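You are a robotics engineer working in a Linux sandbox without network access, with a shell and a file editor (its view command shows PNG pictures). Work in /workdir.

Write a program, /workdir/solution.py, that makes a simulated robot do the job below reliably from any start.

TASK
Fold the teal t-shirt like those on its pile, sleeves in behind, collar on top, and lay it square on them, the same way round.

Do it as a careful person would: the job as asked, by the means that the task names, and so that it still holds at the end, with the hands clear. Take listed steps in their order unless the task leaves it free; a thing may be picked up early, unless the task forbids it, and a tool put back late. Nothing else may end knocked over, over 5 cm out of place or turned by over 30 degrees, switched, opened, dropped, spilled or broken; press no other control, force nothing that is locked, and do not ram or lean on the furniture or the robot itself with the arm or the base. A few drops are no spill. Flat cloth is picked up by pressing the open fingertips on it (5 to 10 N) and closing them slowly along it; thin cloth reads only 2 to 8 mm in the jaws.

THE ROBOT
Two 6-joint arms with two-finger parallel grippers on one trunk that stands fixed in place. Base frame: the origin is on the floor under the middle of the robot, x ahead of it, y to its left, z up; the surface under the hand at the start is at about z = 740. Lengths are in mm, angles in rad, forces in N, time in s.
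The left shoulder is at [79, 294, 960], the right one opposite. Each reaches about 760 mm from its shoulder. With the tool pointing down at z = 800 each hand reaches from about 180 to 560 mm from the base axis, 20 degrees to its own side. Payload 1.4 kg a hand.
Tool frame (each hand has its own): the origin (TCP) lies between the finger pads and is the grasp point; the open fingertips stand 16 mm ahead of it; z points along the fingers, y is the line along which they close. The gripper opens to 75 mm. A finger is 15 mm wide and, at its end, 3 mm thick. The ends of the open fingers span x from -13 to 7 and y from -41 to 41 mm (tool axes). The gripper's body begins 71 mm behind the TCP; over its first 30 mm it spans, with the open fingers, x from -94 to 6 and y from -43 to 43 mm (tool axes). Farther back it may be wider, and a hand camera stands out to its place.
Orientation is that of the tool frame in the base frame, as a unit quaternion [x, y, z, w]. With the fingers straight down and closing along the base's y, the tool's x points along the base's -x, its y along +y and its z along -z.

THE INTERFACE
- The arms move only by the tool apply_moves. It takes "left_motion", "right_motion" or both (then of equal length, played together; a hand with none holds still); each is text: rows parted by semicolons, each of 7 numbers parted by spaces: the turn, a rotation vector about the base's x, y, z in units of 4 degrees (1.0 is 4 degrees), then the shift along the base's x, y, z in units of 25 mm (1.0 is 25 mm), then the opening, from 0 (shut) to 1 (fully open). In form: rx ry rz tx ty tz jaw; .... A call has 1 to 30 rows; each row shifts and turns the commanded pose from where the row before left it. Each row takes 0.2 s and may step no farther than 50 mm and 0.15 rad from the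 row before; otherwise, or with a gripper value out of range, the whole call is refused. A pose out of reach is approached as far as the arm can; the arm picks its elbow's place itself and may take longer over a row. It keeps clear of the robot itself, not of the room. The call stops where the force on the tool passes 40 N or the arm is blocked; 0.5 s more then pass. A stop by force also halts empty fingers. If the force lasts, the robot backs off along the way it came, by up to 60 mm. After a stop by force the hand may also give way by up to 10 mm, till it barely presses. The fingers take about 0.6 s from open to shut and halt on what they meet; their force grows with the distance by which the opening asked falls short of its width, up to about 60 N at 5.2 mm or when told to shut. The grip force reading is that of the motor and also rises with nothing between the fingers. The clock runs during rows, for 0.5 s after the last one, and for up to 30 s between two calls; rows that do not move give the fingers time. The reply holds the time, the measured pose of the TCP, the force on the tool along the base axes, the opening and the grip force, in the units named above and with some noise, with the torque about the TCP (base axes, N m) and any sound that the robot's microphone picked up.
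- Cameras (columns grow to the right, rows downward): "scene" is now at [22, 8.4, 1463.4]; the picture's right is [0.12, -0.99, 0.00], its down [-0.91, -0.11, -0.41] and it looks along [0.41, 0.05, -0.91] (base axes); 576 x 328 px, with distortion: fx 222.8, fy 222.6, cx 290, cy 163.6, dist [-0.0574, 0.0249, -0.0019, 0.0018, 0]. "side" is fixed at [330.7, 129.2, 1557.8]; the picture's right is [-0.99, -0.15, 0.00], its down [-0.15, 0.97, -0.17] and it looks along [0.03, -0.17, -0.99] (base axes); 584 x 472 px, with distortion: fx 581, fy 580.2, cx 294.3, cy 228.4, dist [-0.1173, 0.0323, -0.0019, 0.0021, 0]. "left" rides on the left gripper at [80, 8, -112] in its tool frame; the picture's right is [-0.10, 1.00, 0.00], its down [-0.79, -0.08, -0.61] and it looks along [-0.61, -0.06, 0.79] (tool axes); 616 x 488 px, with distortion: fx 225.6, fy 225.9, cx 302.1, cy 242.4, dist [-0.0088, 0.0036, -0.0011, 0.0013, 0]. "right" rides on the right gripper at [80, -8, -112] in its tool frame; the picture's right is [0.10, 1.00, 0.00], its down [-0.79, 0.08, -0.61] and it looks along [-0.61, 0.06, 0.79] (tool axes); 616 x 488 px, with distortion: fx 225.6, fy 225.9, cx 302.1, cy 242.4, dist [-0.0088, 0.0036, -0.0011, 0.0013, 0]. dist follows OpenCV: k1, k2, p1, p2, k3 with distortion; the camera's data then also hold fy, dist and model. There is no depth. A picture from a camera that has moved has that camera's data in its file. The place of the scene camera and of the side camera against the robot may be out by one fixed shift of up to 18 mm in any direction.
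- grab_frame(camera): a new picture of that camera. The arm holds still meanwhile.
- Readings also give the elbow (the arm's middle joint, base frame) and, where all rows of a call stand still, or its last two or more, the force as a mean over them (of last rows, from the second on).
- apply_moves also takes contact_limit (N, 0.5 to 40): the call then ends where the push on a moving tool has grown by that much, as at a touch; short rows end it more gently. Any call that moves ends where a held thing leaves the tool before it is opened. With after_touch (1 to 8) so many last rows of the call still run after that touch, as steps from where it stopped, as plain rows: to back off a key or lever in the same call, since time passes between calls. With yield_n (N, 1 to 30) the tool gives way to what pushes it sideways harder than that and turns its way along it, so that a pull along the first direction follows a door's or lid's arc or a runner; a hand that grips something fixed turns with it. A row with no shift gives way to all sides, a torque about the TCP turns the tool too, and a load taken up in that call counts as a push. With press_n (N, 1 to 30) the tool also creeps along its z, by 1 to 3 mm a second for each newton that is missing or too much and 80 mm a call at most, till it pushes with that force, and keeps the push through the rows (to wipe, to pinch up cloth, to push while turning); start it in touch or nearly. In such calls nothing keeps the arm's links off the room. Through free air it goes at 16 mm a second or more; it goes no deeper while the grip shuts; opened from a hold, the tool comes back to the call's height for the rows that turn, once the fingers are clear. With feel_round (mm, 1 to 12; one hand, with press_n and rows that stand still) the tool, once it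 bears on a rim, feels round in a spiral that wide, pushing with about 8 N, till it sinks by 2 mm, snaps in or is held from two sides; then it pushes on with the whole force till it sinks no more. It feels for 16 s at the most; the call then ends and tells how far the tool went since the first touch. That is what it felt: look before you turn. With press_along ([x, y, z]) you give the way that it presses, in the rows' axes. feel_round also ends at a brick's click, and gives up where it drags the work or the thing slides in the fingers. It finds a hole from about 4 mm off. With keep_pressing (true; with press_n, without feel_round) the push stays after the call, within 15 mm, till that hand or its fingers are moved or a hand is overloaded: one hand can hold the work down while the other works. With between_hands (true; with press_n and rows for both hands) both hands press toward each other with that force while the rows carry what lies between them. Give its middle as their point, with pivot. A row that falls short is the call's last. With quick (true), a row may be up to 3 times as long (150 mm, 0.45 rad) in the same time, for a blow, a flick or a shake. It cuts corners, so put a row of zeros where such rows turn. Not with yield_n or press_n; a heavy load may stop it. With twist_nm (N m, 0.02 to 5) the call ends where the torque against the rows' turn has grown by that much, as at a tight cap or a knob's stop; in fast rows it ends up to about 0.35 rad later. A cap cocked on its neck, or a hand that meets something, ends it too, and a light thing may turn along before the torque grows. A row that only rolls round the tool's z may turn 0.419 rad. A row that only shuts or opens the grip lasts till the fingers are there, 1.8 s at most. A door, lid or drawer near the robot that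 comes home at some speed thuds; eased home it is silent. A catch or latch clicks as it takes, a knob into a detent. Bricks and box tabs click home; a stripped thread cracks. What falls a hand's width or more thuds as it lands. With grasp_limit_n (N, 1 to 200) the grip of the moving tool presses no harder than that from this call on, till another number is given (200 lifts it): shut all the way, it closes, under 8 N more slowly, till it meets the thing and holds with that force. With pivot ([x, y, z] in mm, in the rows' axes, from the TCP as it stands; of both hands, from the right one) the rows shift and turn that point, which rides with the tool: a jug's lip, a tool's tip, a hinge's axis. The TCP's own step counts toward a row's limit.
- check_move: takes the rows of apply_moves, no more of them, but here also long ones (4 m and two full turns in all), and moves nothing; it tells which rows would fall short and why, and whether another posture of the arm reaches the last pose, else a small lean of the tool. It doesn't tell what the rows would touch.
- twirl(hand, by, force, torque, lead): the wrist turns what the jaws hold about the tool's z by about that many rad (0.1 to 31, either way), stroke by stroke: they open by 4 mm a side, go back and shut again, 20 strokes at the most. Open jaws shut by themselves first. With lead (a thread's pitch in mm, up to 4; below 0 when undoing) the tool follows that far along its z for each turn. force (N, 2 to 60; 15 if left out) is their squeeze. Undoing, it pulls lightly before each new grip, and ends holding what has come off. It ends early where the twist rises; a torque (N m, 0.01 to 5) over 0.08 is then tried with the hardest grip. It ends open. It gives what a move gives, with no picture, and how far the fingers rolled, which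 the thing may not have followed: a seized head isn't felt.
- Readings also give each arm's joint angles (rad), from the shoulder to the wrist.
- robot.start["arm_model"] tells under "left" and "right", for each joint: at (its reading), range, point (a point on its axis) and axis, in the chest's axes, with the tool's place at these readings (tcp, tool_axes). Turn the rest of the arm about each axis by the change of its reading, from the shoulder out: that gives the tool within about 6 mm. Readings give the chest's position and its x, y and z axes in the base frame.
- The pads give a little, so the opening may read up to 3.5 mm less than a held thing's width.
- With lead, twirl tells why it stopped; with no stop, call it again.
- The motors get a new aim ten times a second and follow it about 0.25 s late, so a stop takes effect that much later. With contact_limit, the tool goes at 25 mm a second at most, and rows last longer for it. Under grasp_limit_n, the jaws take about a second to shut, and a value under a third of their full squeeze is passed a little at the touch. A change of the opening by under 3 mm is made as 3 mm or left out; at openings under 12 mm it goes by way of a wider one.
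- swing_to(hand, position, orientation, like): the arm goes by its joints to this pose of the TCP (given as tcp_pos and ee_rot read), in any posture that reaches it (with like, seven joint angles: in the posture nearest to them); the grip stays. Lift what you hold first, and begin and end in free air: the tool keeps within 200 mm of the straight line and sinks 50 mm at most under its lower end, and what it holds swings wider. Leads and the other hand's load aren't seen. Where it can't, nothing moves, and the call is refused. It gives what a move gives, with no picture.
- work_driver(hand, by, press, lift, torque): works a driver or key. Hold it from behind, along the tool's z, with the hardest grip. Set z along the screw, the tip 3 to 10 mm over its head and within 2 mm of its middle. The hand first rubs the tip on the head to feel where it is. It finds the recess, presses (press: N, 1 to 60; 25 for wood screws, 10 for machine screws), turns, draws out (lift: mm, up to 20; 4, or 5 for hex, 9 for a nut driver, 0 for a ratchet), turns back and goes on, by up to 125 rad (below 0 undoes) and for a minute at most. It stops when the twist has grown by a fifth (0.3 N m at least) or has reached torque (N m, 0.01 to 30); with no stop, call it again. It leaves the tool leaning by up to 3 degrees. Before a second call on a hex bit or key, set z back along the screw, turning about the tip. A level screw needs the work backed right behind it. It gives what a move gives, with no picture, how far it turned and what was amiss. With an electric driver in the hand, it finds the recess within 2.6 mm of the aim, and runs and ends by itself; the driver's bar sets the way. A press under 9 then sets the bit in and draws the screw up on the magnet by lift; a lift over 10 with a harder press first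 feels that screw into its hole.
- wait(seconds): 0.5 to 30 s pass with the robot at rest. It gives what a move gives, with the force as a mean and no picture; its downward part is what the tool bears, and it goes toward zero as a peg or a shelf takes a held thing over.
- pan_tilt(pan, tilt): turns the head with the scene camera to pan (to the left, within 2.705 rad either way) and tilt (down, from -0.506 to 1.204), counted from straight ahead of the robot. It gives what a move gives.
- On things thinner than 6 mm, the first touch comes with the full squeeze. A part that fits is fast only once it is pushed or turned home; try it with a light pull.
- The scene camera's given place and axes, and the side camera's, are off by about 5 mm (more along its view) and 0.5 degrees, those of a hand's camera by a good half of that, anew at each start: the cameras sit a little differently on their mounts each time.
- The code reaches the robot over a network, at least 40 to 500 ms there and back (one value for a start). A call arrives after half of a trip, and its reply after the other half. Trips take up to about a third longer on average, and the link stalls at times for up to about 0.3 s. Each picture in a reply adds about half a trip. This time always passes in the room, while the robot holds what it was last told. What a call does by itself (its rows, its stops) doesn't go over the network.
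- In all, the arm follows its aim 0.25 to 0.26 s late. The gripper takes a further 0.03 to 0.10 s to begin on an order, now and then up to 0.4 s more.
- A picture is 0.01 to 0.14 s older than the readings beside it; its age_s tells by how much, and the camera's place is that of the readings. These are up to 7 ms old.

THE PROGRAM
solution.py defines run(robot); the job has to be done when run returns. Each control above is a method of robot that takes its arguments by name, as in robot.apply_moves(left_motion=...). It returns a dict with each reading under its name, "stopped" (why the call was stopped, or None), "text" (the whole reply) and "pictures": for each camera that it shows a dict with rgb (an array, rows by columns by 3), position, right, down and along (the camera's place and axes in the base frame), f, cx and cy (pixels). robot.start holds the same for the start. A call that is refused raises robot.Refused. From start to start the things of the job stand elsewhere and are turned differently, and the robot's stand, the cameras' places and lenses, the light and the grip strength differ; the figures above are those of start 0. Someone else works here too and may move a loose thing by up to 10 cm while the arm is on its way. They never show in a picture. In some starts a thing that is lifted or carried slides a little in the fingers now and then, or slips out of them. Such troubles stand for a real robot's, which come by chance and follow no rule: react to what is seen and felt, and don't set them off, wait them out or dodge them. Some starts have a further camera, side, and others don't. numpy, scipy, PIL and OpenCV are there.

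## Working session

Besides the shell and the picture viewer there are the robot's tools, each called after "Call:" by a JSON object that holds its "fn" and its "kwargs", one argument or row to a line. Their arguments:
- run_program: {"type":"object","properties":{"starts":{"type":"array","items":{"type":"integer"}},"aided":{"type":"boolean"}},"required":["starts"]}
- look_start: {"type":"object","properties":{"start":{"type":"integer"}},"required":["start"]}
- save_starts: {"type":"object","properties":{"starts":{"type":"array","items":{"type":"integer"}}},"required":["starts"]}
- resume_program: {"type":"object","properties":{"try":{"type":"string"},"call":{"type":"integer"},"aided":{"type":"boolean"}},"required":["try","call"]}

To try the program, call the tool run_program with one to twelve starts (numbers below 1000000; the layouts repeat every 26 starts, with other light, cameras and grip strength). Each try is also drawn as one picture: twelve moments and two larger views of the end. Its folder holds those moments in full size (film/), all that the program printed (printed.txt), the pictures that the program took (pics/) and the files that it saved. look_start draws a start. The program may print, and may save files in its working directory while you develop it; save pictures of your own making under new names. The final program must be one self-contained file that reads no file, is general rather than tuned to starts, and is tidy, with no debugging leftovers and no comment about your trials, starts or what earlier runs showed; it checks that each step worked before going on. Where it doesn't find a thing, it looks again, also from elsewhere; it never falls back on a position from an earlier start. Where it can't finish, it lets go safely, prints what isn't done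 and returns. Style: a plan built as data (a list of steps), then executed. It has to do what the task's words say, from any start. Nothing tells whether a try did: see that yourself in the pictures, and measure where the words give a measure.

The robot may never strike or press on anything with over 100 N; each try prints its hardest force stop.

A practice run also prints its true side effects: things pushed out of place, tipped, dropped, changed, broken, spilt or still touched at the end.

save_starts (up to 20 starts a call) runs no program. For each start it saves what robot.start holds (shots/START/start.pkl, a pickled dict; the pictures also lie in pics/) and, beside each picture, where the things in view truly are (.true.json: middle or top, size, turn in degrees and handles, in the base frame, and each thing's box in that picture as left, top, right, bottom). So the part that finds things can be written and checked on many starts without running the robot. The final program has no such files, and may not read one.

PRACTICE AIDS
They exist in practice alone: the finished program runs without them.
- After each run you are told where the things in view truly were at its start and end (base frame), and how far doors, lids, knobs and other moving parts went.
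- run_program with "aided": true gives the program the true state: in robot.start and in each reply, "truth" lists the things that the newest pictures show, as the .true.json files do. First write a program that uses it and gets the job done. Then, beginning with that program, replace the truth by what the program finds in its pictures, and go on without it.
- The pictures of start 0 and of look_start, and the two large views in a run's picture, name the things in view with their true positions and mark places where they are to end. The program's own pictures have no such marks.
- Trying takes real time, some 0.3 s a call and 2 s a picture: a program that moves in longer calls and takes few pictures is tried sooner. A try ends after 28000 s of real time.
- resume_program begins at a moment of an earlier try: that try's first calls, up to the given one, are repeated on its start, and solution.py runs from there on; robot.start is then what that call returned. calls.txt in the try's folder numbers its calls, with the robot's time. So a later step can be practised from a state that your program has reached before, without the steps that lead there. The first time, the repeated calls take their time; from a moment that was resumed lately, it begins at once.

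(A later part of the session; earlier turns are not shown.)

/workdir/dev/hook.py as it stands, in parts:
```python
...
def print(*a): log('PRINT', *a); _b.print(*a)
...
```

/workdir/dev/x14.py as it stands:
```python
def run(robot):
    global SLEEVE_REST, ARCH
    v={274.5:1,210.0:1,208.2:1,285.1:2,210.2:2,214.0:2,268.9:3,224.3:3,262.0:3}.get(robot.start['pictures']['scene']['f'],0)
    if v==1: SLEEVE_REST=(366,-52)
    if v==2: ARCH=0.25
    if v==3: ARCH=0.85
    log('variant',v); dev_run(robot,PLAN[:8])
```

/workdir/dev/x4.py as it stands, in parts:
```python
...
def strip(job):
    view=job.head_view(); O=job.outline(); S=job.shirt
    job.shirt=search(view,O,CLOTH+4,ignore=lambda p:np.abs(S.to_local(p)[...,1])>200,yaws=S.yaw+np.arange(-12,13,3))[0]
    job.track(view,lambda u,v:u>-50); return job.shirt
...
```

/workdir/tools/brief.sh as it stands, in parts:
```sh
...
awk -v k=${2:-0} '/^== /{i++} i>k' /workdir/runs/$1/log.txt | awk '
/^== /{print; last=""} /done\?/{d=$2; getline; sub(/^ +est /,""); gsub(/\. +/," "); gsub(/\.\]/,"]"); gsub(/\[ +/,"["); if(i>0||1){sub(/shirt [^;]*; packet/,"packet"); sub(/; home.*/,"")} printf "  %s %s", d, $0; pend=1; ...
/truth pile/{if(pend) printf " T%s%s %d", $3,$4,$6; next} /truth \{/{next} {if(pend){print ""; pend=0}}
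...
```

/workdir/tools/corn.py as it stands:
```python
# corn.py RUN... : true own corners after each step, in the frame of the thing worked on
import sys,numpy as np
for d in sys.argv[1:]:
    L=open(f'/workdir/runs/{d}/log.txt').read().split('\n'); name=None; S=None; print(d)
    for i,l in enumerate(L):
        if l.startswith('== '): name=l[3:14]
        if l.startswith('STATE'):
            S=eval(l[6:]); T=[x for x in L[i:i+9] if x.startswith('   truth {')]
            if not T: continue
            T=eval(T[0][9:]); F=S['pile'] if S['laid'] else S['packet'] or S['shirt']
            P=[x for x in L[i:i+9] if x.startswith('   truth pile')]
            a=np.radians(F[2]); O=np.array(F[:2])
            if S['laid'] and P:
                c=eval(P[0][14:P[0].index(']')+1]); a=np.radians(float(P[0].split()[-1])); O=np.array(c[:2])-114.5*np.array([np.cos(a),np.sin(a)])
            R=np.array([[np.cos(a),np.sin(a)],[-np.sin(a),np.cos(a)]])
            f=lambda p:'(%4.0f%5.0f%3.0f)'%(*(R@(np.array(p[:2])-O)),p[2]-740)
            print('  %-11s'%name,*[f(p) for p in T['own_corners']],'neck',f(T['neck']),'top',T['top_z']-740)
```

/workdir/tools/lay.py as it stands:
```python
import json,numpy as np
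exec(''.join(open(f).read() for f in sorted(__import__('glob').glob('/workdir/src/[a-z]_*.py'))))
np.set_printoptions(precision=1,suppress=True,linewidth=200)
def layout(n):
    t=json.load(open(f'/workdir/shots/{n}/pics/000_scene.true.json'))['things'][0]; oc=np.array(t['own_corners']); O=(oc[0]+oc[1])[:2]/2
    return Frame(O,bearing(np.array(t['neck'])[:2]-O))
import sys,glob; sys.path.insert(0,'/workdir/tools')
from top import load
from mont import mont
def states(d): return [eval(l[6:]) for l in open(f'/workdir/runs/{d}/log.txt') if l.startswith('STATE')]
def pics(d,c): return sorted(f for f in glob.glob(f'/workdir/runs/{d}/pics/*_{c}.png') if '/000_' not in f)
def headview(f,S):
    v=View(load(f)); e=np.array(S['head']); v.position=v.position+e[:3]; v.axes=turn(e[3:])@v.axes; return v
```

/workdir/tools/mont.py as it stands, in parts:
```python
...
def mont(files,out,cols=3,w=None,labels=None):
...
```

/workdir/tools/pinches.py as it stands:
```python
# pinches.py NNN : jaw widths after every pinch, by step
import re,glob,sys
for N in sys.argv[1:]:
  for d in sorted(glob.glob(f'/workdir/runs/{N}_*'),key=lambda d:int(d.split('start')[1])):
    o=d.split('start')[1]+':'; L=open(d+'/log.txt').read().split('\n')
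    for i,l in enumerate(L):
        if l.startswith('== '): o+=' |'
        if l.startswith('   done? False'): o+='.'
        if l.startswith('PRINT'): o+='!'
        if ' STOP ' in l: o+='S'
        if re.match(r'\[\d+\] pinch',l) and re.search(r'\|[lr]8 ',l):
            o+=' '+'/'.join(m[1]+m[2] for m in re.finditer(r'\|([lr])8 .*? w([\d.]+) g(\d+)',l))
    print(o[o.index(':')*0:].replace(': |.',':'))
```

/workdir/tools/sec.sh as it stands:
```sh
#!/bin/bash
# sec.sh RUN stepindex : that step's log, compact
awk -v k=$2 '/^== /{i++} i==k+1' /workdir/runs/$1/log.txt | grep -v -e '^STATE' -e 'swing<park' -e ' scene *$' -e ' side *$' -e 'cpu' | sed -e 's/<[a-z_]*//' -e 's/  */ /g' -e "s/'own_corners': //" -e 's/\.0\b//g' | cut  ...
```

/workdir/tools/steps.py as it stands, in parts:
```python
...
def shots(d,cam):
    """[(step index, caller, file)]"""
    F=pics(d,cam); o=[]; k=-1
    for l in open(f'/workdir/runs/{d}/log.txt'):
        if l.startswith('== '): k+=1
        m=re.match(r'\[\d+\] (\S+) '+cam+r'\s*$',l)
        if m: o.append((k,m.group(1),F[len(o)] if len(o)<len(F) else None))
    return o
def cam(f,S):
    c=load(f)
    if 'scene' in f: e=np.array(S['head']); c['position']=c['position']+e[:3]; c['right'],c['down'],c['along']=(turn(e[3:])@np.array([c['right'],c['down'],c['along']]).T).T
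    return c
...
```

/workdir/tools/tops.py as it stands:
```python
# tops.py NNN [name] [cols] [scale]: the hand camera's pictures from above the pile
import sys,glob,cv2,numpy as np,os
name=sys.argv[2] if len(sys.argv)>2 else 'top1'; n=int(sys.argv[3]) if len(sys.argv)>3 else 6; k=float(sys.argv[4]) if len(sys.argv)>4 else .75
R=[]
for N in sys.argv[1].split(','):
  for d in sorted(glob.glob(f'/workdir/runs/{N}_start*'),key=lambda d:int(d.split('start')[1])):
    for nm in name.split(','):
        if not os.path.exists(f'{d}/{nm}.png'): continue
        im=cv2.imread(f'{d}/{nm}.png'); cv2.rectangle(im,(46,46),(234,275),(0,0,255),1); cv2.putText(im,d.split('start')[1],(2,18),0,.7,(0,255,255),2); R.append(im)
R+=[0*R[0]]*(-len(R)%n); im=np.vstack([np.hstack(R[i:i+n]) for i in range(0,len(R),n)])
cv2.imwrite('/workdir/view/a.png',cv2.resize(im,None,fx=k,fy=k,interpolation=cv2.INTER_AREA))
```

Call:
{"fn": "run_program", "kwargs": {
  "starts": [3,7,10,29,33,36,55,59,62,81,85,88],
  "aided": true
}}

```text
start 3: the program ran to its end; ended at 270 s after 135 calls; force stops 0; side effects: tee pile was pushed out of place; picture: runs/042_start3/film.png
truly, at the start (base frame, mm): teal t-shirt middle [425.0, -92.0, 742.0], its own corners (two of the hem, then the upper outer ends) [[214.0, -284.0, 742.0], [176.0, 47.0, 742.0], [511.0, 171.0, 743.0], [568.0, -330.0, 743.0]], the middle of its top edge [627.0, -69.0, 742.0], 100% lying open; folded teal t-shirt middle [382.0, -457.0, 771.0], turned -67.0 degrees; folded teal t-shirt middle [390.0, -450.0, 750.0], turned -69.0 degrees
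truly, at the end (base frame, mm): teal t-shirt middle [325.0, -157.0, 794.0], its own corners (two of the hem, then the upper outer ends) [[412.0, -83.0, 787.0], [407.0, -211.0, 788.0], [358.0, -93.0, 805.0], [364.0, -208.0, 802.0]], the middle of its top edge [442.0, -155.0, 783.0], 28% lying open

start 7: the program ran to its end; ended at 288 s after 168 calls; force stops 0; side effects: tee pile was pushed out of place; picture: runs/042_start7/film.png
truly, at the start (base frame, mm): teal t-shirt middle [519.0, 104.0, 742.0], its own corners (two of the hem, then the upper outer ends) [[294.0, -70.0, 742.0], [282.0, 262.0, 742.0], [625.0, 360.0, 743.0], [643.0, -144.0, 743.0]], the middle of its top edge [722.0, 111.0, 742.0], 100% lying open; folded teal t-shirt middle [498.0, -426.0, 771.0], turned -108.0 degrees; folded teal t-shirt middle [507.0, -424.0, 750.0], turned -110.0 degrees
truly, at the end (base frame, mm): teal t-shirt middle [449.0, -148.0, 794.0], its own corners (two of the hem, then the upper outer ends) [[500.0, -57.0, 788.0], [549.0, -212.0, 798.0], [457.0, -62.0, 805.0], [507.0, -178.0, 787.0]], the middle of its top edge [558.0, -83.0, 783.0], 31% lying open

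start 10: the program ran to its end; ended at 268 s after 149 calls; force stops 0; side effects: tee pile was pushed out of place; picture: runs/042_start10/film.png
truly, at the start (base frame, mm): teal t-shirt middle [442.0, -106.0, 742.0], its own corners (two of the hem, then the upper outer ends) [[221.0, -286.0, 742.0], [201.0, 46.0, 742.0], [541.0, 153.0, 743.0], [572.0, -350.0, 743.0]], the middle of its top edge [645.0, -93.0, 742.0], 100% lying open; folded teal t-shirt middle [508.0, -469.0, 771.0], turned -102.0 degrees; folded teal t-shirt middle [518.0, -471.0, 750.0], turned -105.0 degrees
truly, at the end (base frame, mm): teal t-shirt middle [449.0, -168.0, 792.0], its own corners (two of the hem, then the upper outer ends) [[518.0, -65.0, 789.0], [540.0, -251.0, 775.0], [477.0, -102.0, 795.0], [496.0, -216.0, 787.0]], the middle of its top edge [571.0, -138.0, 779.0], 33% lying open

start 29: the program ran to its end; ended at 238 s after 136 calls; force stops 0; side effects: tee pile was pushed out of place; picture: runs/042_start29/film.png
truly, at the start (base frame, mm): teal t-shirt middle [425.0, -92.0, 742.0], its own corners (two of the hem, then the upper outer ends) [[214.0, -284.0, 742.0], [176.0, 47.0, 742.0], [511.0, 171.0, 743.0], [568.0, -330.0, 743.0]], the middle of its top edge [627.0, -69.0, 742.0], 100% lying open; folded teal t-shirt middle [382.0, -457.0, 771.0], turned -67.0 degrees; folded teal t-shirt middle [390.0, -450.0, 750.0], turned -69.0 degrees
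truly, at the end (base frame, mm): teal t-shirt middle [319.0, -180.0, 797.0], its own corners (two of the hem, then the upper outer ends) [[412.0, -138.0, 788.0], [394.0, -232.0, 787.0], [362.0, -125.0, 797.0], [346.0, -242.0, 799.0]], the middle of its top edge [423.0, -185.0, 783.0], 25% lying open

start 33: the program ran to its end; ended at 308 s after 177 calls; force stops 0; side effects: tee pile was pushed out of place; picture: runs/042_start33/film.png
truly, at the start (base frame, mm): teal t-shirt middle [519.0, 104.0, 742.0], its own corners (two of the hem, then the upper outer ends) [[294.0, -70.0, 742.0], [282.0, 262.0, 742.0], [625.0, 360.0, 743.0], [643.0, -144.0, 743.0]], the middle of its top edge [722.0, 111.0, 742.0], 100% lying open; folded teal t-shirt middle [498.0, -426.0, 771.0], turned -108.0 degrees; folded teal t-shirt middle [507.0, -424.0, 750.0], turned -110.0 degrees
truly, at the end (base frame, mm): teal t-shirt middle [438.0, -147.0, 795.0], its own corners (two of the hem, then the upper outer ends) [[500.0, -63.0, 788.0], [526.0, -256.0, 774.0], [480.0, -83.0, 803.0], [497.0, -176.0, 786.0]], the middle of its top edge [541.0, -89.0, 783.0], 31% lying open

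start 36: the program ran to its end; ended at 263 s after 153 calls; force stops 0; side effects: tee pile was pushed out of place; picture: runs/042_start36/film.png
truly, at the start (base frame, mm): teal t-shirt middle [442.0, -106.0, 742.0], its own corners (two of the hem, then the upper outer ends) [[221.0, -286.0, 742.0], [201.0, 46.0, 742.0], [541.0, 153.0, 743.0], [572.0, -350.0, 743.0]], the middle of its top edge [645.0, -93.0, 742.0], 100% lying open; folded teal t-shirt middle [508.0, -469.0, 771.0], turned -102.0 degrees; folded teal t-shirt middle [518.0, -471.0, 750.0], turned -105.0 degrees
truly, at the end (base frame, mm): teal t-shirt middle [432.0, -184.0, 797.0], its own corners (two of the hem, then the upper outer ends) [[512.0, -136.0, 786.0], [499.0, -205.0, 788.0], [477.0, -116.0, 801.0], [479.0, -235.0, 806.0]], the middle of its top edge [545.0, -164.0, 783.0], 26% lying open

start 55: the program ran to its end; ended at 235 s after 136 calls; force stops 0; side effects: tee pile was pushed out of place; picture: runs/042_start55/film.png
truly, at the start (base frame, mm): teal t-shirt middle [425.0, -92.0, 742.0], its own corners (two of the hem, then the upper outer ends) [[214.0, -284.0, 742.0], [176.0, 47.0, 742.0], [511.0, 171.0, 743.0], [568.0, -330.0, 743.0]], the middle of its top edge [627.0, -69.0, 742.0], 100% lying open; folded teal t-shirt middle [382.0, -457.0, 771.0], turned -67.0 degrees; folded teal t-shirt middle [390.0, -450.0, 750.0], turned -69.0 degrees
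truly, at the end (base frame, mm): teal t-shirt middle [314.0, -164.0, 791.0], its own corners (two of the hem, then the upper outer ends) [[399.0, -85.0, 789.0], [396.0, -282.0, 776.0], [343.0, -104.0, 797.0], [351.0, -217.0, 787.0]], the middle of its top edge [433.0, -160.0, 783.0], 32% lying open

start 59: the program ran to its end; ended at 291 s after 168 calls; force stops 0; side effects: tee pile was pushed out of place; picture: runs/042_start59/film.png
truly, at the start (base frame, mm): teal t-shirt middle [519.0, 104.0, 742.0], its own corners (two of the hem, then the upper outer ends) [[294.0, -70.0, 742.0], [282.0, 263.0, 742.0], [625.0, 361.0, 743.0], [643.0, -144.0, 743.0]], the middle of its top edge [722.0, 112.0, 742.0], 100% lying open; folded teal t-shirt middle [498.0, -426.0, 771.0], turned -108.0 degrees; folded teal t-shirt middle [507.0, -424.0, 750.0], turned -110.0 degrees
truly, at the end (base frame, mm): teal t-shirt middle [420.0, -178.0, 793.0], its own corners (two of the hem, then the upper outer ends) [[490.0, -75.0, 790.0], [526.0, -244.0, 790.0], [428.0, -102.0, 808.0], [472.0, -211.0, 787.0]], the middle of its top edge [529.0, -126.0, 783.0], 31% lying open

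start 62: the program ran to its end; ended at 277 s after 149 calls; force stops 0; side effects: tee pile was pushed out of place; picture: runs/042_start62/film.png
truly, at the start (base frame, mm): teal t-shirt middle [442.0, -106.0, 742.0], its own corners (two of the hem, then the upper outer ends) [[221.0, -286.0, 742.0], [201.0, 46.0, 742.0], [541.0, 153.0, 743.0], [572.0, -350.0, 743.0]], the middle of its top edge [645.0, -93.0, 742.0], 100% lying open; folded teal t-shirt middle [508.0, -469.0, 771.0], turned -102.0 degrees; folded teal t-shirt middle [518.0, -471.0, 750.0], turned -105.0 degrees
truly, at the end (base frame, mm): teal t-shirt middle [427.0, -163.0, 794.0], its own corners (two of the hem, then the upper outer ends) [[511.0, -91.0, 789.0], [515.0, -247.0, 783.0], [463.0, -126.0, 790.0], [462.0, -204.0, 787.0]], the middle of its top edge [545.0, -151.0, 783.0], 30% lying open

start 81: the program ran to its end; ended at 252 s after 157 calls; force stops 0; side effects: tee pile was pushed out of place; picture: runs/042_start81/film.png
truly, at the start (base frame, mm): teal t-shirt middle [425.0, -92.0, 742.0], its own corners (two of the hem, then the upper outer ends) [[214.0, -284.0, 742.0], [176.0, 47.0, 742.0], [511.0, 171.0, 743.0], [568.0, -330.0, 743.0]], the middle of its top edge [627.0, -69.0, 742.0], 100% lying open; folded teal t-shirt middle [382.0, -457.0, 771.0], turned -67.0 degrees; folded teal t-shirt middle [390.0, -450.0, 750.0], turned -69.0 degrees
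truly, at the end (base frame, mm): teal t-shirt middle [321.0, -162.0, 794.0], its own corners (two of the hem, then the upper outer ends) [[404.0, -114.0, 795.0], [402.0, -231.0, 788.0], [358.0, -88.0, 802.0], [357.0, -222.0, 795.0]], the middle of its top edge [443.0, -159.0, 783.0], 28% lying open

start 85: the program ran to its end; ended at 351 s after 194 calls; force stops 0; side effects: tee pile was pushed out of place; picture: runs/042_start85/film.png
truly, at the start (base frame, mm): teal t-shirt middle [519.0, 104.0, 742.0], its own corners (two of the hem, then the upper outer ends) [[294.0, -70.0, 742.0], [282.0, 262.0, 742.0], [625.0, 360.0, 743.0], [643.0, -144.0, 743.0]], the middle of its top edge [722.0, 111.0, 742.0], 100% lying open
truly, at the end (base frame, mm): teal t-shirt middle [445.0, -149.0, 792.0], its own corners (two of the hem, then the upper outer ends) [[485.0, -96.0, 790.0], [523.0, -202.0, 790.0], [462.0, -60.0, 800.0], [508.0, -183.0, 787.0]], the middle of its top edge [569.0, -101.0, 782.0], 32% lying open
fold the right side in: the cloth has slipped from the fingers

start 88: the program ran to its end; ended at 320 s after 175 calls; force stops 0; side effects: tee pile was pushed out of place; picture: runs/042_start88/film.png
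truly, at the start (base frame, mm): teal t-shirt middle [442.0, -106.0, 742.0], its own corners (two of the hem, then the upper outer ends) [[221.0, -286.0, 742.0], [201.0, 46.0, 742.0], [541.0, 153.0, 743.0], [572.0, -350.0, 743.0]], the middle of its top edge [645.0, -93.0, 742.0], 100% lying open; folded teal t-shirt middle [508.0, -469.0, 771.0], turned -102.0 degrees
truly, at the end (base frame, mm): teal t-shirt middle [430.0, -160.0, 792.0], its own corners (two of the hem, then the upper outer ends) [[503.0, -102.0, 791.0], [530.0, -233.0, 786.0], [452.0, -86.0, 799.0], [464.0, -224.0, 792.0]], the middle of its top edge [555.0, -155.0, 783.0], 31% lying open
```

```bash
cd /workdir; python3 tools/pinches.py 041; python3 tools/tops.py 041 top1 6 .7
```

```text
Traceback (most recent call last):
  File "/workdir/tools/tops.py", line 10, in <module>
    R+=[0*R[0]]*(-len(R)%n); im=np.vstack([np.hstack(R[i:i+n]) for i in range(0,len(R),n)])
          ~^^^
IndexError: list index out of range
```

View /workdir/view/a.png

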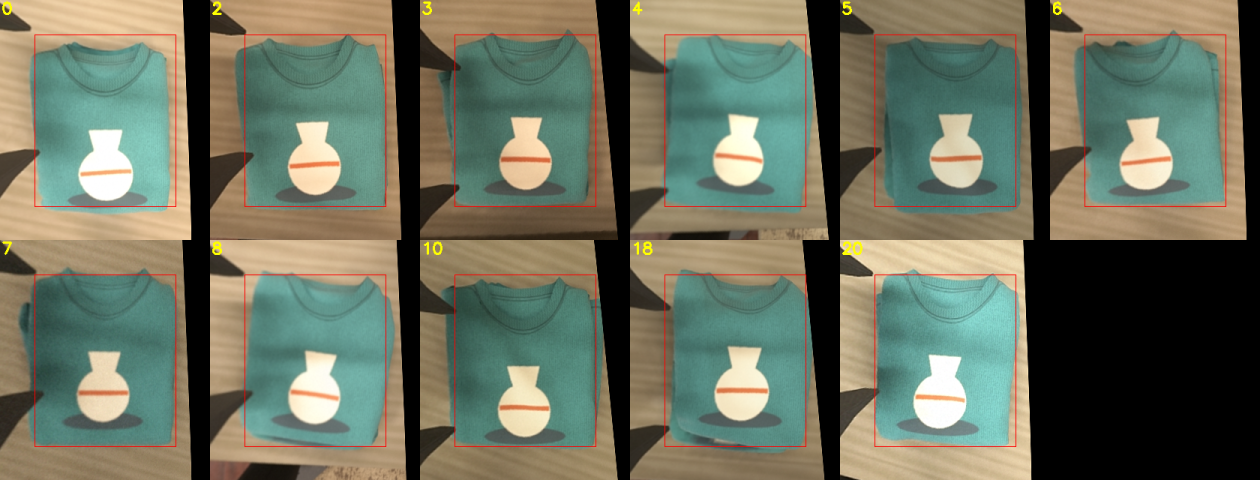

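```bash
cd /workdir && python3 tools/pinches.py 042; python3 tools/tops.py 042 top1 6 .7; cat > tools/hem.py <<'E'
# hem.py NNN : hem corners' v relative to the neck: strip, halved, turned, laid (pile's left first)
import sys,subprocess,glob,re
for d in sorted(glob.glob(f'/workdir/runs/{sys.argv[1]}_start*'),key=lambda d:int(d.split('start')[1])):
    o=subprocess.run(['python3','/workdir/tools/corn.py',d.split('/')[-1]],capture_output=True,text=True).stdout.split('\n'); s='%3s'%d.split('start')[1]
    for k in ('fold the ri','fold the he','turn the fo','lay the shi'):
        for l in o:
            if l.strip().startswith(k):
                P=[[float(x) for x in re.findall(r'-?\d+',m)] for m in re.findall(r'\((.*?)\)',l)]; g=1 if k[0]=='l' else -1
                s+=' | %4.0f%5.0f c%4.0f%4.0f'%tuple(g*(P[i][1]-P[4][1]) for i in range(4))
                if k[0]=='l': s+=' neck %.0f %.0f'%(P[4][0],P[4][1])
    print(s)
E
python3 tools/hem.py 042
```

```text
3: |. l2.6/r3.4 |. l2.6 |. r3.6 |. l5.3/r6.0 |. l6.2 |. |. l7.7/r6.2
7: |. l2.9/r2.2. l0.0/r2.5 l1.8 |. l2.2. l1.8 |. r1.4 |. l2.5/r4.3 |. l6.5 |.. |. l7.6/r6.5
10: |. l2.9/r2.2 |. l1.3 |. r1.8 |. l3.5/r4.0 |. l6.2 |... |. l7.0/r6.7
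29: |. l2.2/r2.2 |. l1.2 |. r1.6 |. l3.4/r3.4 |. l7.1 |. |. l5.9/r7.1
33: |. l4.2/r4.2 |. l2.4. l2.6 |. r1.5 |. l0.0/r4.9 l0.0 l1.5 |. l0.0 l1.9 |.. |. l7.7/r4.8
36: |. l2.4/r2.4 |. l1.4 |. r2.2 |. l3.8/r3.8 |. l7.6 |... |. l3.0/r7.3 l5.9
55: |. l2.1/r2.1 |. l1.7 |. r1.7 |. l2.1/r4.4 |. l5.5 |. |. l6.8/r6.8
59: |. l2.3/r2.0. l2.0/r2.7 |. l2.0 |. r1.2 |. l3.1/r4.7 |. l4.3 |.... |. l6.6/r6.6
62: |. l2.9/r2.9 |. l2.4 |. r1.4 |. l4.6/r3.4 |. l6.5 |... |. l6.5/r6.7
81: |. l3.0/r2.9 |. l2.1. l1.7 |. r1.9. r1.7 |. l2.1/r2.9 |. l6.3 |. |. l6.8/r6.8
85: |. l2.7/r2.1. l1.3/r1.9 |. l1.7. l2.7 |. r1.3. r1.5S!. r0.0 r2.1 |. l1.9/r1.7 |. l3.4 |.. |. l8.2/r5.2
88: |. l1.8/r2.5 |. l1.8. l1.1 |. r0.7 r1.8. r2.2 |. l4.7/r1.8 |. l3.2 |... |. l6.5/r6.8
  3 |   84  -83 c  66 -58 |   62  -86 c  66 -59 |   59  -94 c  64 -61 |   72  -56 c  60 -54 neck 220 7
  7 |   87  -71 c  70 -55 |   59 -104 c  65 -61 |   54 -100 c  71 -56 |   42 -120 c  50 -75 neck 230 50
 10 |   70 -111 c  43 -75 |   54 -107 c  46 -75 |   48 -111 c  49 -72 |   83 -104 c  55 -60 neck 233 -0
 29 |   53  -83 c  49 -70 |   26  -69 c  50 -67 |   26  -70 c  54 -66 |   47  -48 c  58 -59 neck 206 -14
 33 |   81  -49 c  38 -54 |   46 -110 c  39 -54 |   39 -123 c  39 -52 |   37 -155 c  24 -70 neck 216 48
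 36 |   30  -91 c  50 -64 |   16  -82 c  49 -66 |   19  -80 c  59 -57 |   36  -26 c  66 -49 neck 218 -17
 55 |   77 -109 c  52 -70 |   57 -107 c  52 -71 |   55 -112 c  55 -68 |   75 -122 c  54 -58 neck 216 9
 59 |  101  -84 c  70 -49 |   62  -91 c  62 -57 |   51  -94 c  57 -64 |   60 -112 c  52 -65 neck 217 35
 62 |   91  -91 c  24 -50 |   61  -95 c  23 -51 |   58 -108 c  27 -48 |   64  -91 c  36 -41 neck 224 -9
 81 |   59  -47 c  73 -57 |   36  -81 c  69 -65 |   35  -81 c  68 -66 |   43  -74 c  68 -66 neck 223 8
 85 |   41  -38 c  82 -52 |   12  -77 c  75 -57 |   15  -75 c  79 -57 |   28  -84 c  69 -62 neck 240 33
 88 |   49  -38 c  76 -61 |   25  -70 c  72 -68 |   27  -74 c  75 -67 |   60  -73 c  84 -54 neck 222 -22
```

View /workdir/view/a.png

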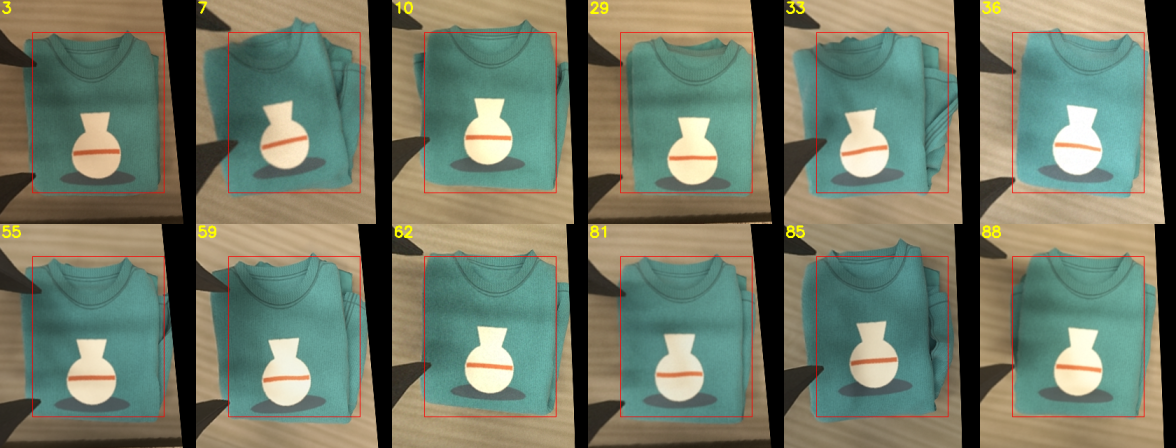

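```bash
cd /workdir && for d in 040_start7 042_start7 042_start59 042_start10; do echo $d; tools/sec.sh $d 7 170 | grep -e " est " -e carry -e lay_on -e ">>" | sed -e 's/ t=[0-9]*//' -e 's/shirt [^;]*; //' -e 's/; home.*//' -e 's/F\[[^]]*\]//g' | head -5; done; python3 - <<'E'
exec(open('/workdir/tools/steps.py').read().split("if __name__")[0])
ims=[]
for d in ('040_start7','042_start7','042_start59','042_start33','042_start10'):
    S=states(d)[6]; c='side' if pics(d,'side') else 'scene'
    f=[f for i,w,f in shots(d,c) if i==6 and w.startswith('side<')][0]
    ims.append(top(cam(f,S),750,(230,720),(-300,230),2.2,grid=False))
mont(ims,'/workdir/view/a.png',5,None,['040:7','7','59','33','10'])
E
```

```text
040_start7
 est packet [501. 68.] -180; pile [ 462. -162.] 12; base [ 477. -160.] 11
[142] carry |l30 [651 -39 870] e[ 1 -1 -5]  w5.8 g8 |r30 [ 676 -174 868] e[-4 -2 -8]  w6.5 g9
[143] carry |l4 [655 -50 870] e[ 1 -0 -5]  w5.8 g7 |r4 [ 679 -186 867] e[-4 -1 -8]  w6.5 g8
[144] lay_on_pile |l26 [ 357 -115 800] e[ 5 1 -2]  w5.8 g7 |r26 [ 384 -251 799] e[ 3 -1 -3]  w6.5 g9
 est packet [501. 68.] -180; pile [ 462. -162.] 12; base [ 477. -160.] 11
042_start7
 est packet [509. 66.] -181; pile [ 462. -165.] 17; base [ 476. -164.] 15
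[157] carry |l30 [646 -54 870] e[-2 -0 -5]  w6.5 g9 |r30 [ 685 -187 867] e[-4 -1 -8]  w2.2 g53
[158] carry |l2 [642 -37 869] e[-0 -1 -6]  w6.5 g9 |r2 [ 681 -170 868] e[-3 -2 -7]  w2.2 g53
[159] lay_on_pile |l27 [ 354 -128 802] e[ 4 0 -1]  w6.8 g9 |r27 [ 394 -261 799] e[ 3 -1 -4]  w2.2 g53
 est packet [509. 66.] -181; pile [ 462. -165.] 17; base [ 476. -164.] 15
042_start59
 est packet [506. 68.] -174; pile [ 441. -189.] 17; base [ 453. -189.] 15
[157] carry |l30 [624 -72 870] e[-1 -2 -5]  w3.5 g53 |r30 [ 660 -200 870] e[-5 2 -5]  w6.2 g14
[158] carry |l1 [622 -63 869] e[-1 -1 -6]  w3.5 g53 |r1 [ 657 -191 868] e[-5 3 -7]  w6.2 g14
[159] lay_on_pile |l27 [ 332 -152 803] e[ 3 -1 -0]  w3.5 g52 |r27 [ 367 -280 798] e[-2 3 -5]  w6.2 g13
 est packet [506. 68.] -174; pile [ 441. -189.] 17; base [ 453. -189.] 15
042_start10
 est packet [505. 78.] -176; pile [ 455. -163.] 12; base [ 468. -162.] 11
[138] carry |l30 [646 -69 870] e[-4 -1 -5]  w3.2 g54 |r30 [ 681 -204 869] e[ 1 -1 -6]  w6.2 g8
[139] carry |l2 [644 -50 868] e[-2 0 -7]  w3.2 g54 |r2 [ 677 -186 869] e[ 1 -1 -6]  w6.2 g10
[140] lay_on_pile |l27 [ 349 -118 800] e[ 2 -1 -3]  w3 g54 |r27 [ 382 -251 799] e[ 6 0 -4]  w6.2 g9
 est packet [505. 78.] -176; pile [ 455. -163.] 12; base [ 468. -162.] 11
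```

View /workdir/view/a.png

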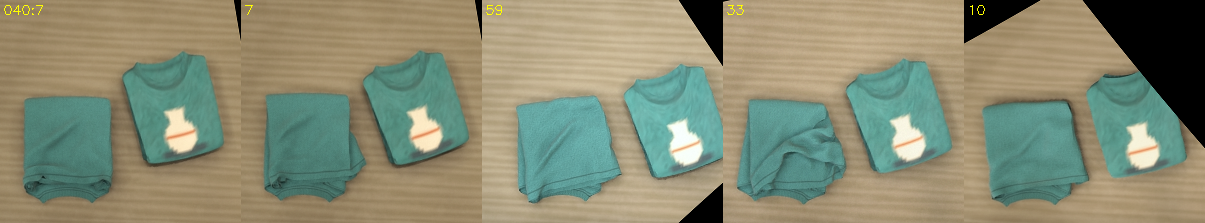

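```bash
cd /workdir && ls && wc -l src/*.py && cat build.sh && ls runs | tail -8
```

```text
build.sh
dev
log.txt
pics
runs
shots
solution.py
src
start0
tools
view
  116 src/a_geom.py
   82 src/b_arm.py
  132 src/c_rig.py
  226 src/d_vision.py
  102 src/e_carry.py
  199 src/f_routes.py
  435 src/g_job.py
 1292 total
#!/bin/bash
# build.sh [extra dev files...]
cd /workdir; cat src/[a-z]_*.py "$@" > solution.py; python3 -c "import ast;ast.parse(open('solution.py').read())"
042_start36
042_start55
042_start59
042_start62
042_start7
042_start81
042_start85
042_start88
```

```bash
cd /workdir && cat src/f_routes.py
```

```text
# ---------------------------------------------------------------- routes

CUFF = (332, 238)               # where a sleeve is taken, in the shirt's frame
SLEEVE_REST = (350, -52)        # and where it is let go
ARCH = 0.5
HEM_REST = (380, 16)            # where the hem is let go: off the middle, since carrying the shirt sideways shifts it
DIAGONAL = 40                   # degrees between a folded shirt's side and its diagonal
HITCH = 36                      # from a corner, along the diagonal, to where it is held
TRAIL = 165                     # from there to the point about which the dragged shirt swings
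TURNING_POINT = vec(345, 95)    # turned about this point, the folded shirt ends within reach of both hands
# The way of the folded edge as the shirt is turned over onto the pile: u in the pile's frame, height, roll.
LAG = 18                # by so much the collar end trails when the shirt is carried sideways
FLIP = [(325, 135, 0), (290, 138, 0), (230, 144, 0), (170, 142, 0), (100, 114, 10), (50, 77, 20), (18, 63, 25)]


def side_grip(hand, shirt, u, v, opening=36, lean=0):
    """A pinch across the flat shirt's left or right edge."""
    spot = shirt.xy(u, SIDE[hand] * v)
    outside = spot + SIDE[hand] * opening / 2 * shirt.v
    outward = shirt.yaw + SIDE[hand] * 90
    axes = pinch_axes(hand, [at(spot, TABLE), at(outside, TABLE + 90)], shirt.yaw, outward, 2, lean)
    return Grip(spot, outward, axes, opening)


def end_grip(hand, spot, yaw, outward, dip, opening, z):
    """One of two pinches across an edge that faces toward the robot or away from it.

    The hands lean apart, though not so far that a camera would come down on the pile; to reach farther they toe in."""
    def grip(toe, lean):
        across, way = yaw - SIDE[hand] * (90 - toe), outward + SIDE[hand] * toe
        return Grip(spot, way, dipped(hand_pose(across, lean, across), way, dip), opening, z)

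    grips = (grip(toe, lean) for toe in (0, 8, 16, 24, 32) for lean in (25, 28, 22, 31, 18, 12))
    return best_of(grips, lambda g: room_along({hand: [g.waypoint(0), g.waypoint(70)]}))


def drag_route(start, goal):
    """Grips at both sides of the flat shirt, ahead of its middle, and the ways on which they draw it to a goal."""
    def grip(hand, frame, spot):
        return side_grip(hand, frame, *spot, 46, 25)

    leading = 230 + 4 * (goal.xy(240, 0) - start.xy(240, 0)) @ start.u
    spots = sorted([(326, 226)] + [(u, 135) for u in range(30, 231, 40)], key=lambda spot: abs(spot[0] - leading))
    u, v = best_of(spots, lambda spot: room_along({h: [grip(h, f, spot).waypoint(0) for f in (start, goal)] for h in HANDS}))
    ways = {h: [] for h in HANDS}
    for f in np.linspace(0, 1, 7):
        frame = glide(start, goal, f)
        for hand, side in SIDE.items():
            axes = grip(hand, frame, (u, v)).axes
            ways[hand].append((at(frame.xy(u, side * (v + 2)), TABLE + 10 + heel(axes)), axes, 0))
    return {h: grip(h, start, (u, v)) for h in HANDS}, ways


def tow(diagonal, corners):
    """The places of the held corner and the diagonal's bearings, as the folded shirt follows it like a trailer."""
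    path = [(diagonal.xy(HITCH, 0), diagonal.yaw)]
    for corner in corners:
        start = path[-1][0]
        for place in np.linspace(start, corner, int(np.linalg.norm(corner - start) / 18) + 2)[1:]:
            hitch, yaw = path[-1]
            if (place - hitch) @ heading(yaw) > 6:      # cloth can't be pushed
                return path
            path.append((place, yaw + wrap(bearing(hitch + TRAIL * heading(yaw) - place) - yaw)))
    return path


def turning_route(packet):
    """The left hand's grip at a corner of the folded edge, the way that turns the shirt round, and its frames on it."""
    def axle(path):
        return path[-1][0] + TRAIL * heading(path[-1][1])

    hand = "left"
    diagonal = Frame(packet.xy(0, WIDTH / 2), wrap(packet.yaw + 90) - 90 - DIAGONAL)
    spot = diagonal.xy(HITCH + 6, 0)
    axes = pinch_axes(hand, [at(spot, TABLE), at(diagonal.xy(15, 0), TABLE + 70)], diagonal.yaw + 90, diagonal.yaw + 180, 3)
    bends = [[vec(248, y)] for y in range(0, 130, 20)] + [[]]
    paths = [tow(diagonal, bend + [vec(248, y)]) for bend in bends for y in range(200, 270, 15)] + [tow(diagonal, [])]
    path = min(paths, key=lambda path: np.linalg.norm((axle(path) - TURNING_POINT) * (2, 1)))
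    centre, first, last = axle(path), path[-1][1], -180 - DIAGONAL
    path += [(centre - TRAIL * heading(yaw), yaw) for yaw in np.linspace(first, last, int(abs(last - first) / 6) + 2)[1:]]
    way, frames = [], []
    for hitch, yaw in path:
        tip, radial = at(hitch, TABLE + 22), bearing(hitch - ARM_BASE[hand][:2])
        roll = np.clip(yaw + 90, radial - 106, radial + 106)
        way.append((tip, fitting(hand, [tip], (hand_pose(roll, t, radial) for t in nearest_first(range(-30, 50, 3), 0))), 0))
        frames.append(Frame(Frame(hitch - HITCH * heading(yaw), yaw + DIAGONAL).xy(0, -WIDTH / 2), yaw + DIAGONAL))
    return Grip(spot, diagonal.yaw + 180, axes, 54, TABLE + 4), way, frames


def edge_grips(packet):
    """Both hands' grips at the folded edge, when that faces away from the robot."""
    yaw = wrap(packet.yaw + 180)
    return {h: end_grip(h, packet.xy(34, -side * 68), yaw, yaw, 4.5, 54, TABLE + 4) for h, side in SIDE.items()}


def edge_ways(grips, stations):
    """The ways of two hands that hold an edge. A station is (frame of the edge, height, roll about the edge)."""
    ways = {h: [] for h in HANDS}
    for frame, height, roll in stations:
        for hand, side in SIDE.items():
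            tip = at(frame.xy(0, side * 69), TABLE + height)
            axes = turn((frame.yaw - bearing(grips[hand].outward)) * UP) @ grips[hand].axes
            ways[hand].append((tip, rolled_axes(hand, [tip], axes, frame.v, roll), 0))
    return ways


def flip_stations(packet, pile):
    """Stations that lift the folded edge and bring it beyond the pile, and those that draw it back over the pile.

    The collar end stays on the table meanwhile, so that its weight keeps the folds shut."""
    back = [(Frame(pile.xy(u, 0), pile.yaw), height, roll) for u, height, roll in FLIP]
    beyond, height, _ = back[0]
    start = Frame(packet.xy(30, 0), wrap(packet.yaw + 180))
    beside = Frame(beyond.xy(0, beyond.to_local(start.origin)[1]), pile.yaw)
    out = [(start, 30, 0), (glide(start, beside, 0.5), 85, 0)]
    past = Frame(beyond.xy(0, -LAG), pile.yaw)
    return out + [(glide(beside, past, f), height, 0) for f in np.linspace(0, 1, 5)] + back[:1], back[1:]


def flip_room(packet, pile):
    out, back = flip_stations(packet, pile)
    return room_along(edge_ways(edge_grips(packet), [out[2], out[-2], back[-1]]))


def overhead(pile):
    """A waypoint at which the right hand's camera is above the pile, with the fingers out of its way."""
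    def waypoint(u, tilt):
        axes = turn(-tilt * at(pile.v, 0)) @ hand_pose(pile.yaw + 90, -8, pile.yaw + 90)
        return at(pile.xy(u, -25), PILE_TOP + 290) - axes @ TIP_TO_CAMERA, axes, JAW_MAX

    choices = (waypoint(u, tilt) for u in (110, 70, 30) for tilt in (0, 10, 20, 30))
    return best_of(choices, lambda w: slack("right", *w[:2]))


# Degrees by which a pushing hand leans away from the pile, and tilts along its side to reach farther; best first.
PUSH_POSES = sorted(((lean, tilt) for lean in (9, 5, 1) for tilt in range(0, 58, 7)), key=lambda p: p[1] - 0.5 * p[0])
GYRATION = 80           # of the pile's friction on the table
Push = namedtuple("Push", "start length swing")       # the length counts to the pile's left, the swing in degrees


def pushed(push, f=1.0):
    """Where the pile is after a part f of a push on its side. It runs like a cart, straight or along an arc."""
    chord = f * push.length * np.sinc(f * push.swing / 360) * heading(push.start.yaw + 90 + f * push.swing / 2)
    return around(middle(push.start) + chord, push.start.yaw + f * push.swing)


def push_to(start, y, yaw):
    """The push that ends at a given y and yaw."""
    step = middle(pushed(Push(start, 1, yaw - start.yaw))) - middle(start)
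    return Push(start, (y - middle(start)[1]) / step[1], yaw - start.yaw)


def push_offset(push):
    """How far from the middle of its side the pile has to be pushed."""
    return GYRATION**2 * np.radians(push.swing) / (push.length or 1e-6)


def push_waypoint(push, f, back=0, up=0):
    """The right hand with both fingertips low at the pile's side. Its tilt may leave them little room to spread."""
    frame, way = pushed(push, f), np.sign(push.length)
    place = frame.xy(LENGTH / 2 + push_offset(push), -way * (WIDTH / 2 + 4 + back))

    def waypoint(lean, tilt):
        axes = turn(-tilt * at(frame.v, 0)) @ hand_pose(frame.yaw - way * 90, lean, frame.yaw + way * 90)
        opening = 9 / max(abs(axes[2, 1]), 9 / JAW_MAX)
        return at(place, TABLE + 6.5 - 1.5 * way + heel(axes) + opening / 2 * abs(axes[2, 1]) + up), axes, opening

    return best_of((waypoint(*pose) for pose in PUSH_POSES), lambda w: slack("right", *w[:2]))


def plan_pushes(start, y, yaws, misfit, will_do, limit):
    """The fewest pushes that take the pile to a given y and one of the yaws, never farther left than the limit.

    Of the places whose misfit is under 1, the best is taken that will do. None if there is no such place."""
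    def allowed(push):
        (x, y), yaw = middle(pushed(push)), push.start.yaw + push.swing
        return abs(push_offset(push)) < 62 and 315 < x < 650 and -640 < y < limit + 1 and abs(yaw) < 46

    def effort(plan):
        stretch = [np.linalg.norm(middle(pushed(push)) - ARM_BASE["right"][:2]) for push in plan]
        return misfit(pushed(plan[-1])) + sum(abs(push_offset(push)) for push in plan) / 150 + max(stretch) / 200

    @cache
    def in_reach(push):
        return room_along({"right": [push_waypoint(push, 0, 30, 70), push_waypoint(push, 0.5), push_waypoint(push, 1)]}) > -6

    openings = [([], start)]
    for _ in range(3):
        plans = [plan + [push_to(end, y, yaw)] for plan, end in openings for yaw in yaws]
        plans = [plan for plan in plans if misfit(pushed(plan[-1])) < 1 and allowed(plan[-1])]
        for plan in sorted(plans, key=effort)[:200]:
            if all(map(in_reach, plan)) and will_do(pushed(plan[-1])):
                return plan
        further = [(plan, Push(end, length, swing)) for plan, end in openings[:60]
                   for length in (-140, -70, 70, 120, 190) for swing in range(-48, 49, 12)]
        openings = [(plan + [push], pushed(push)) for plan, push in further if allowed(push)]
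    return None
```

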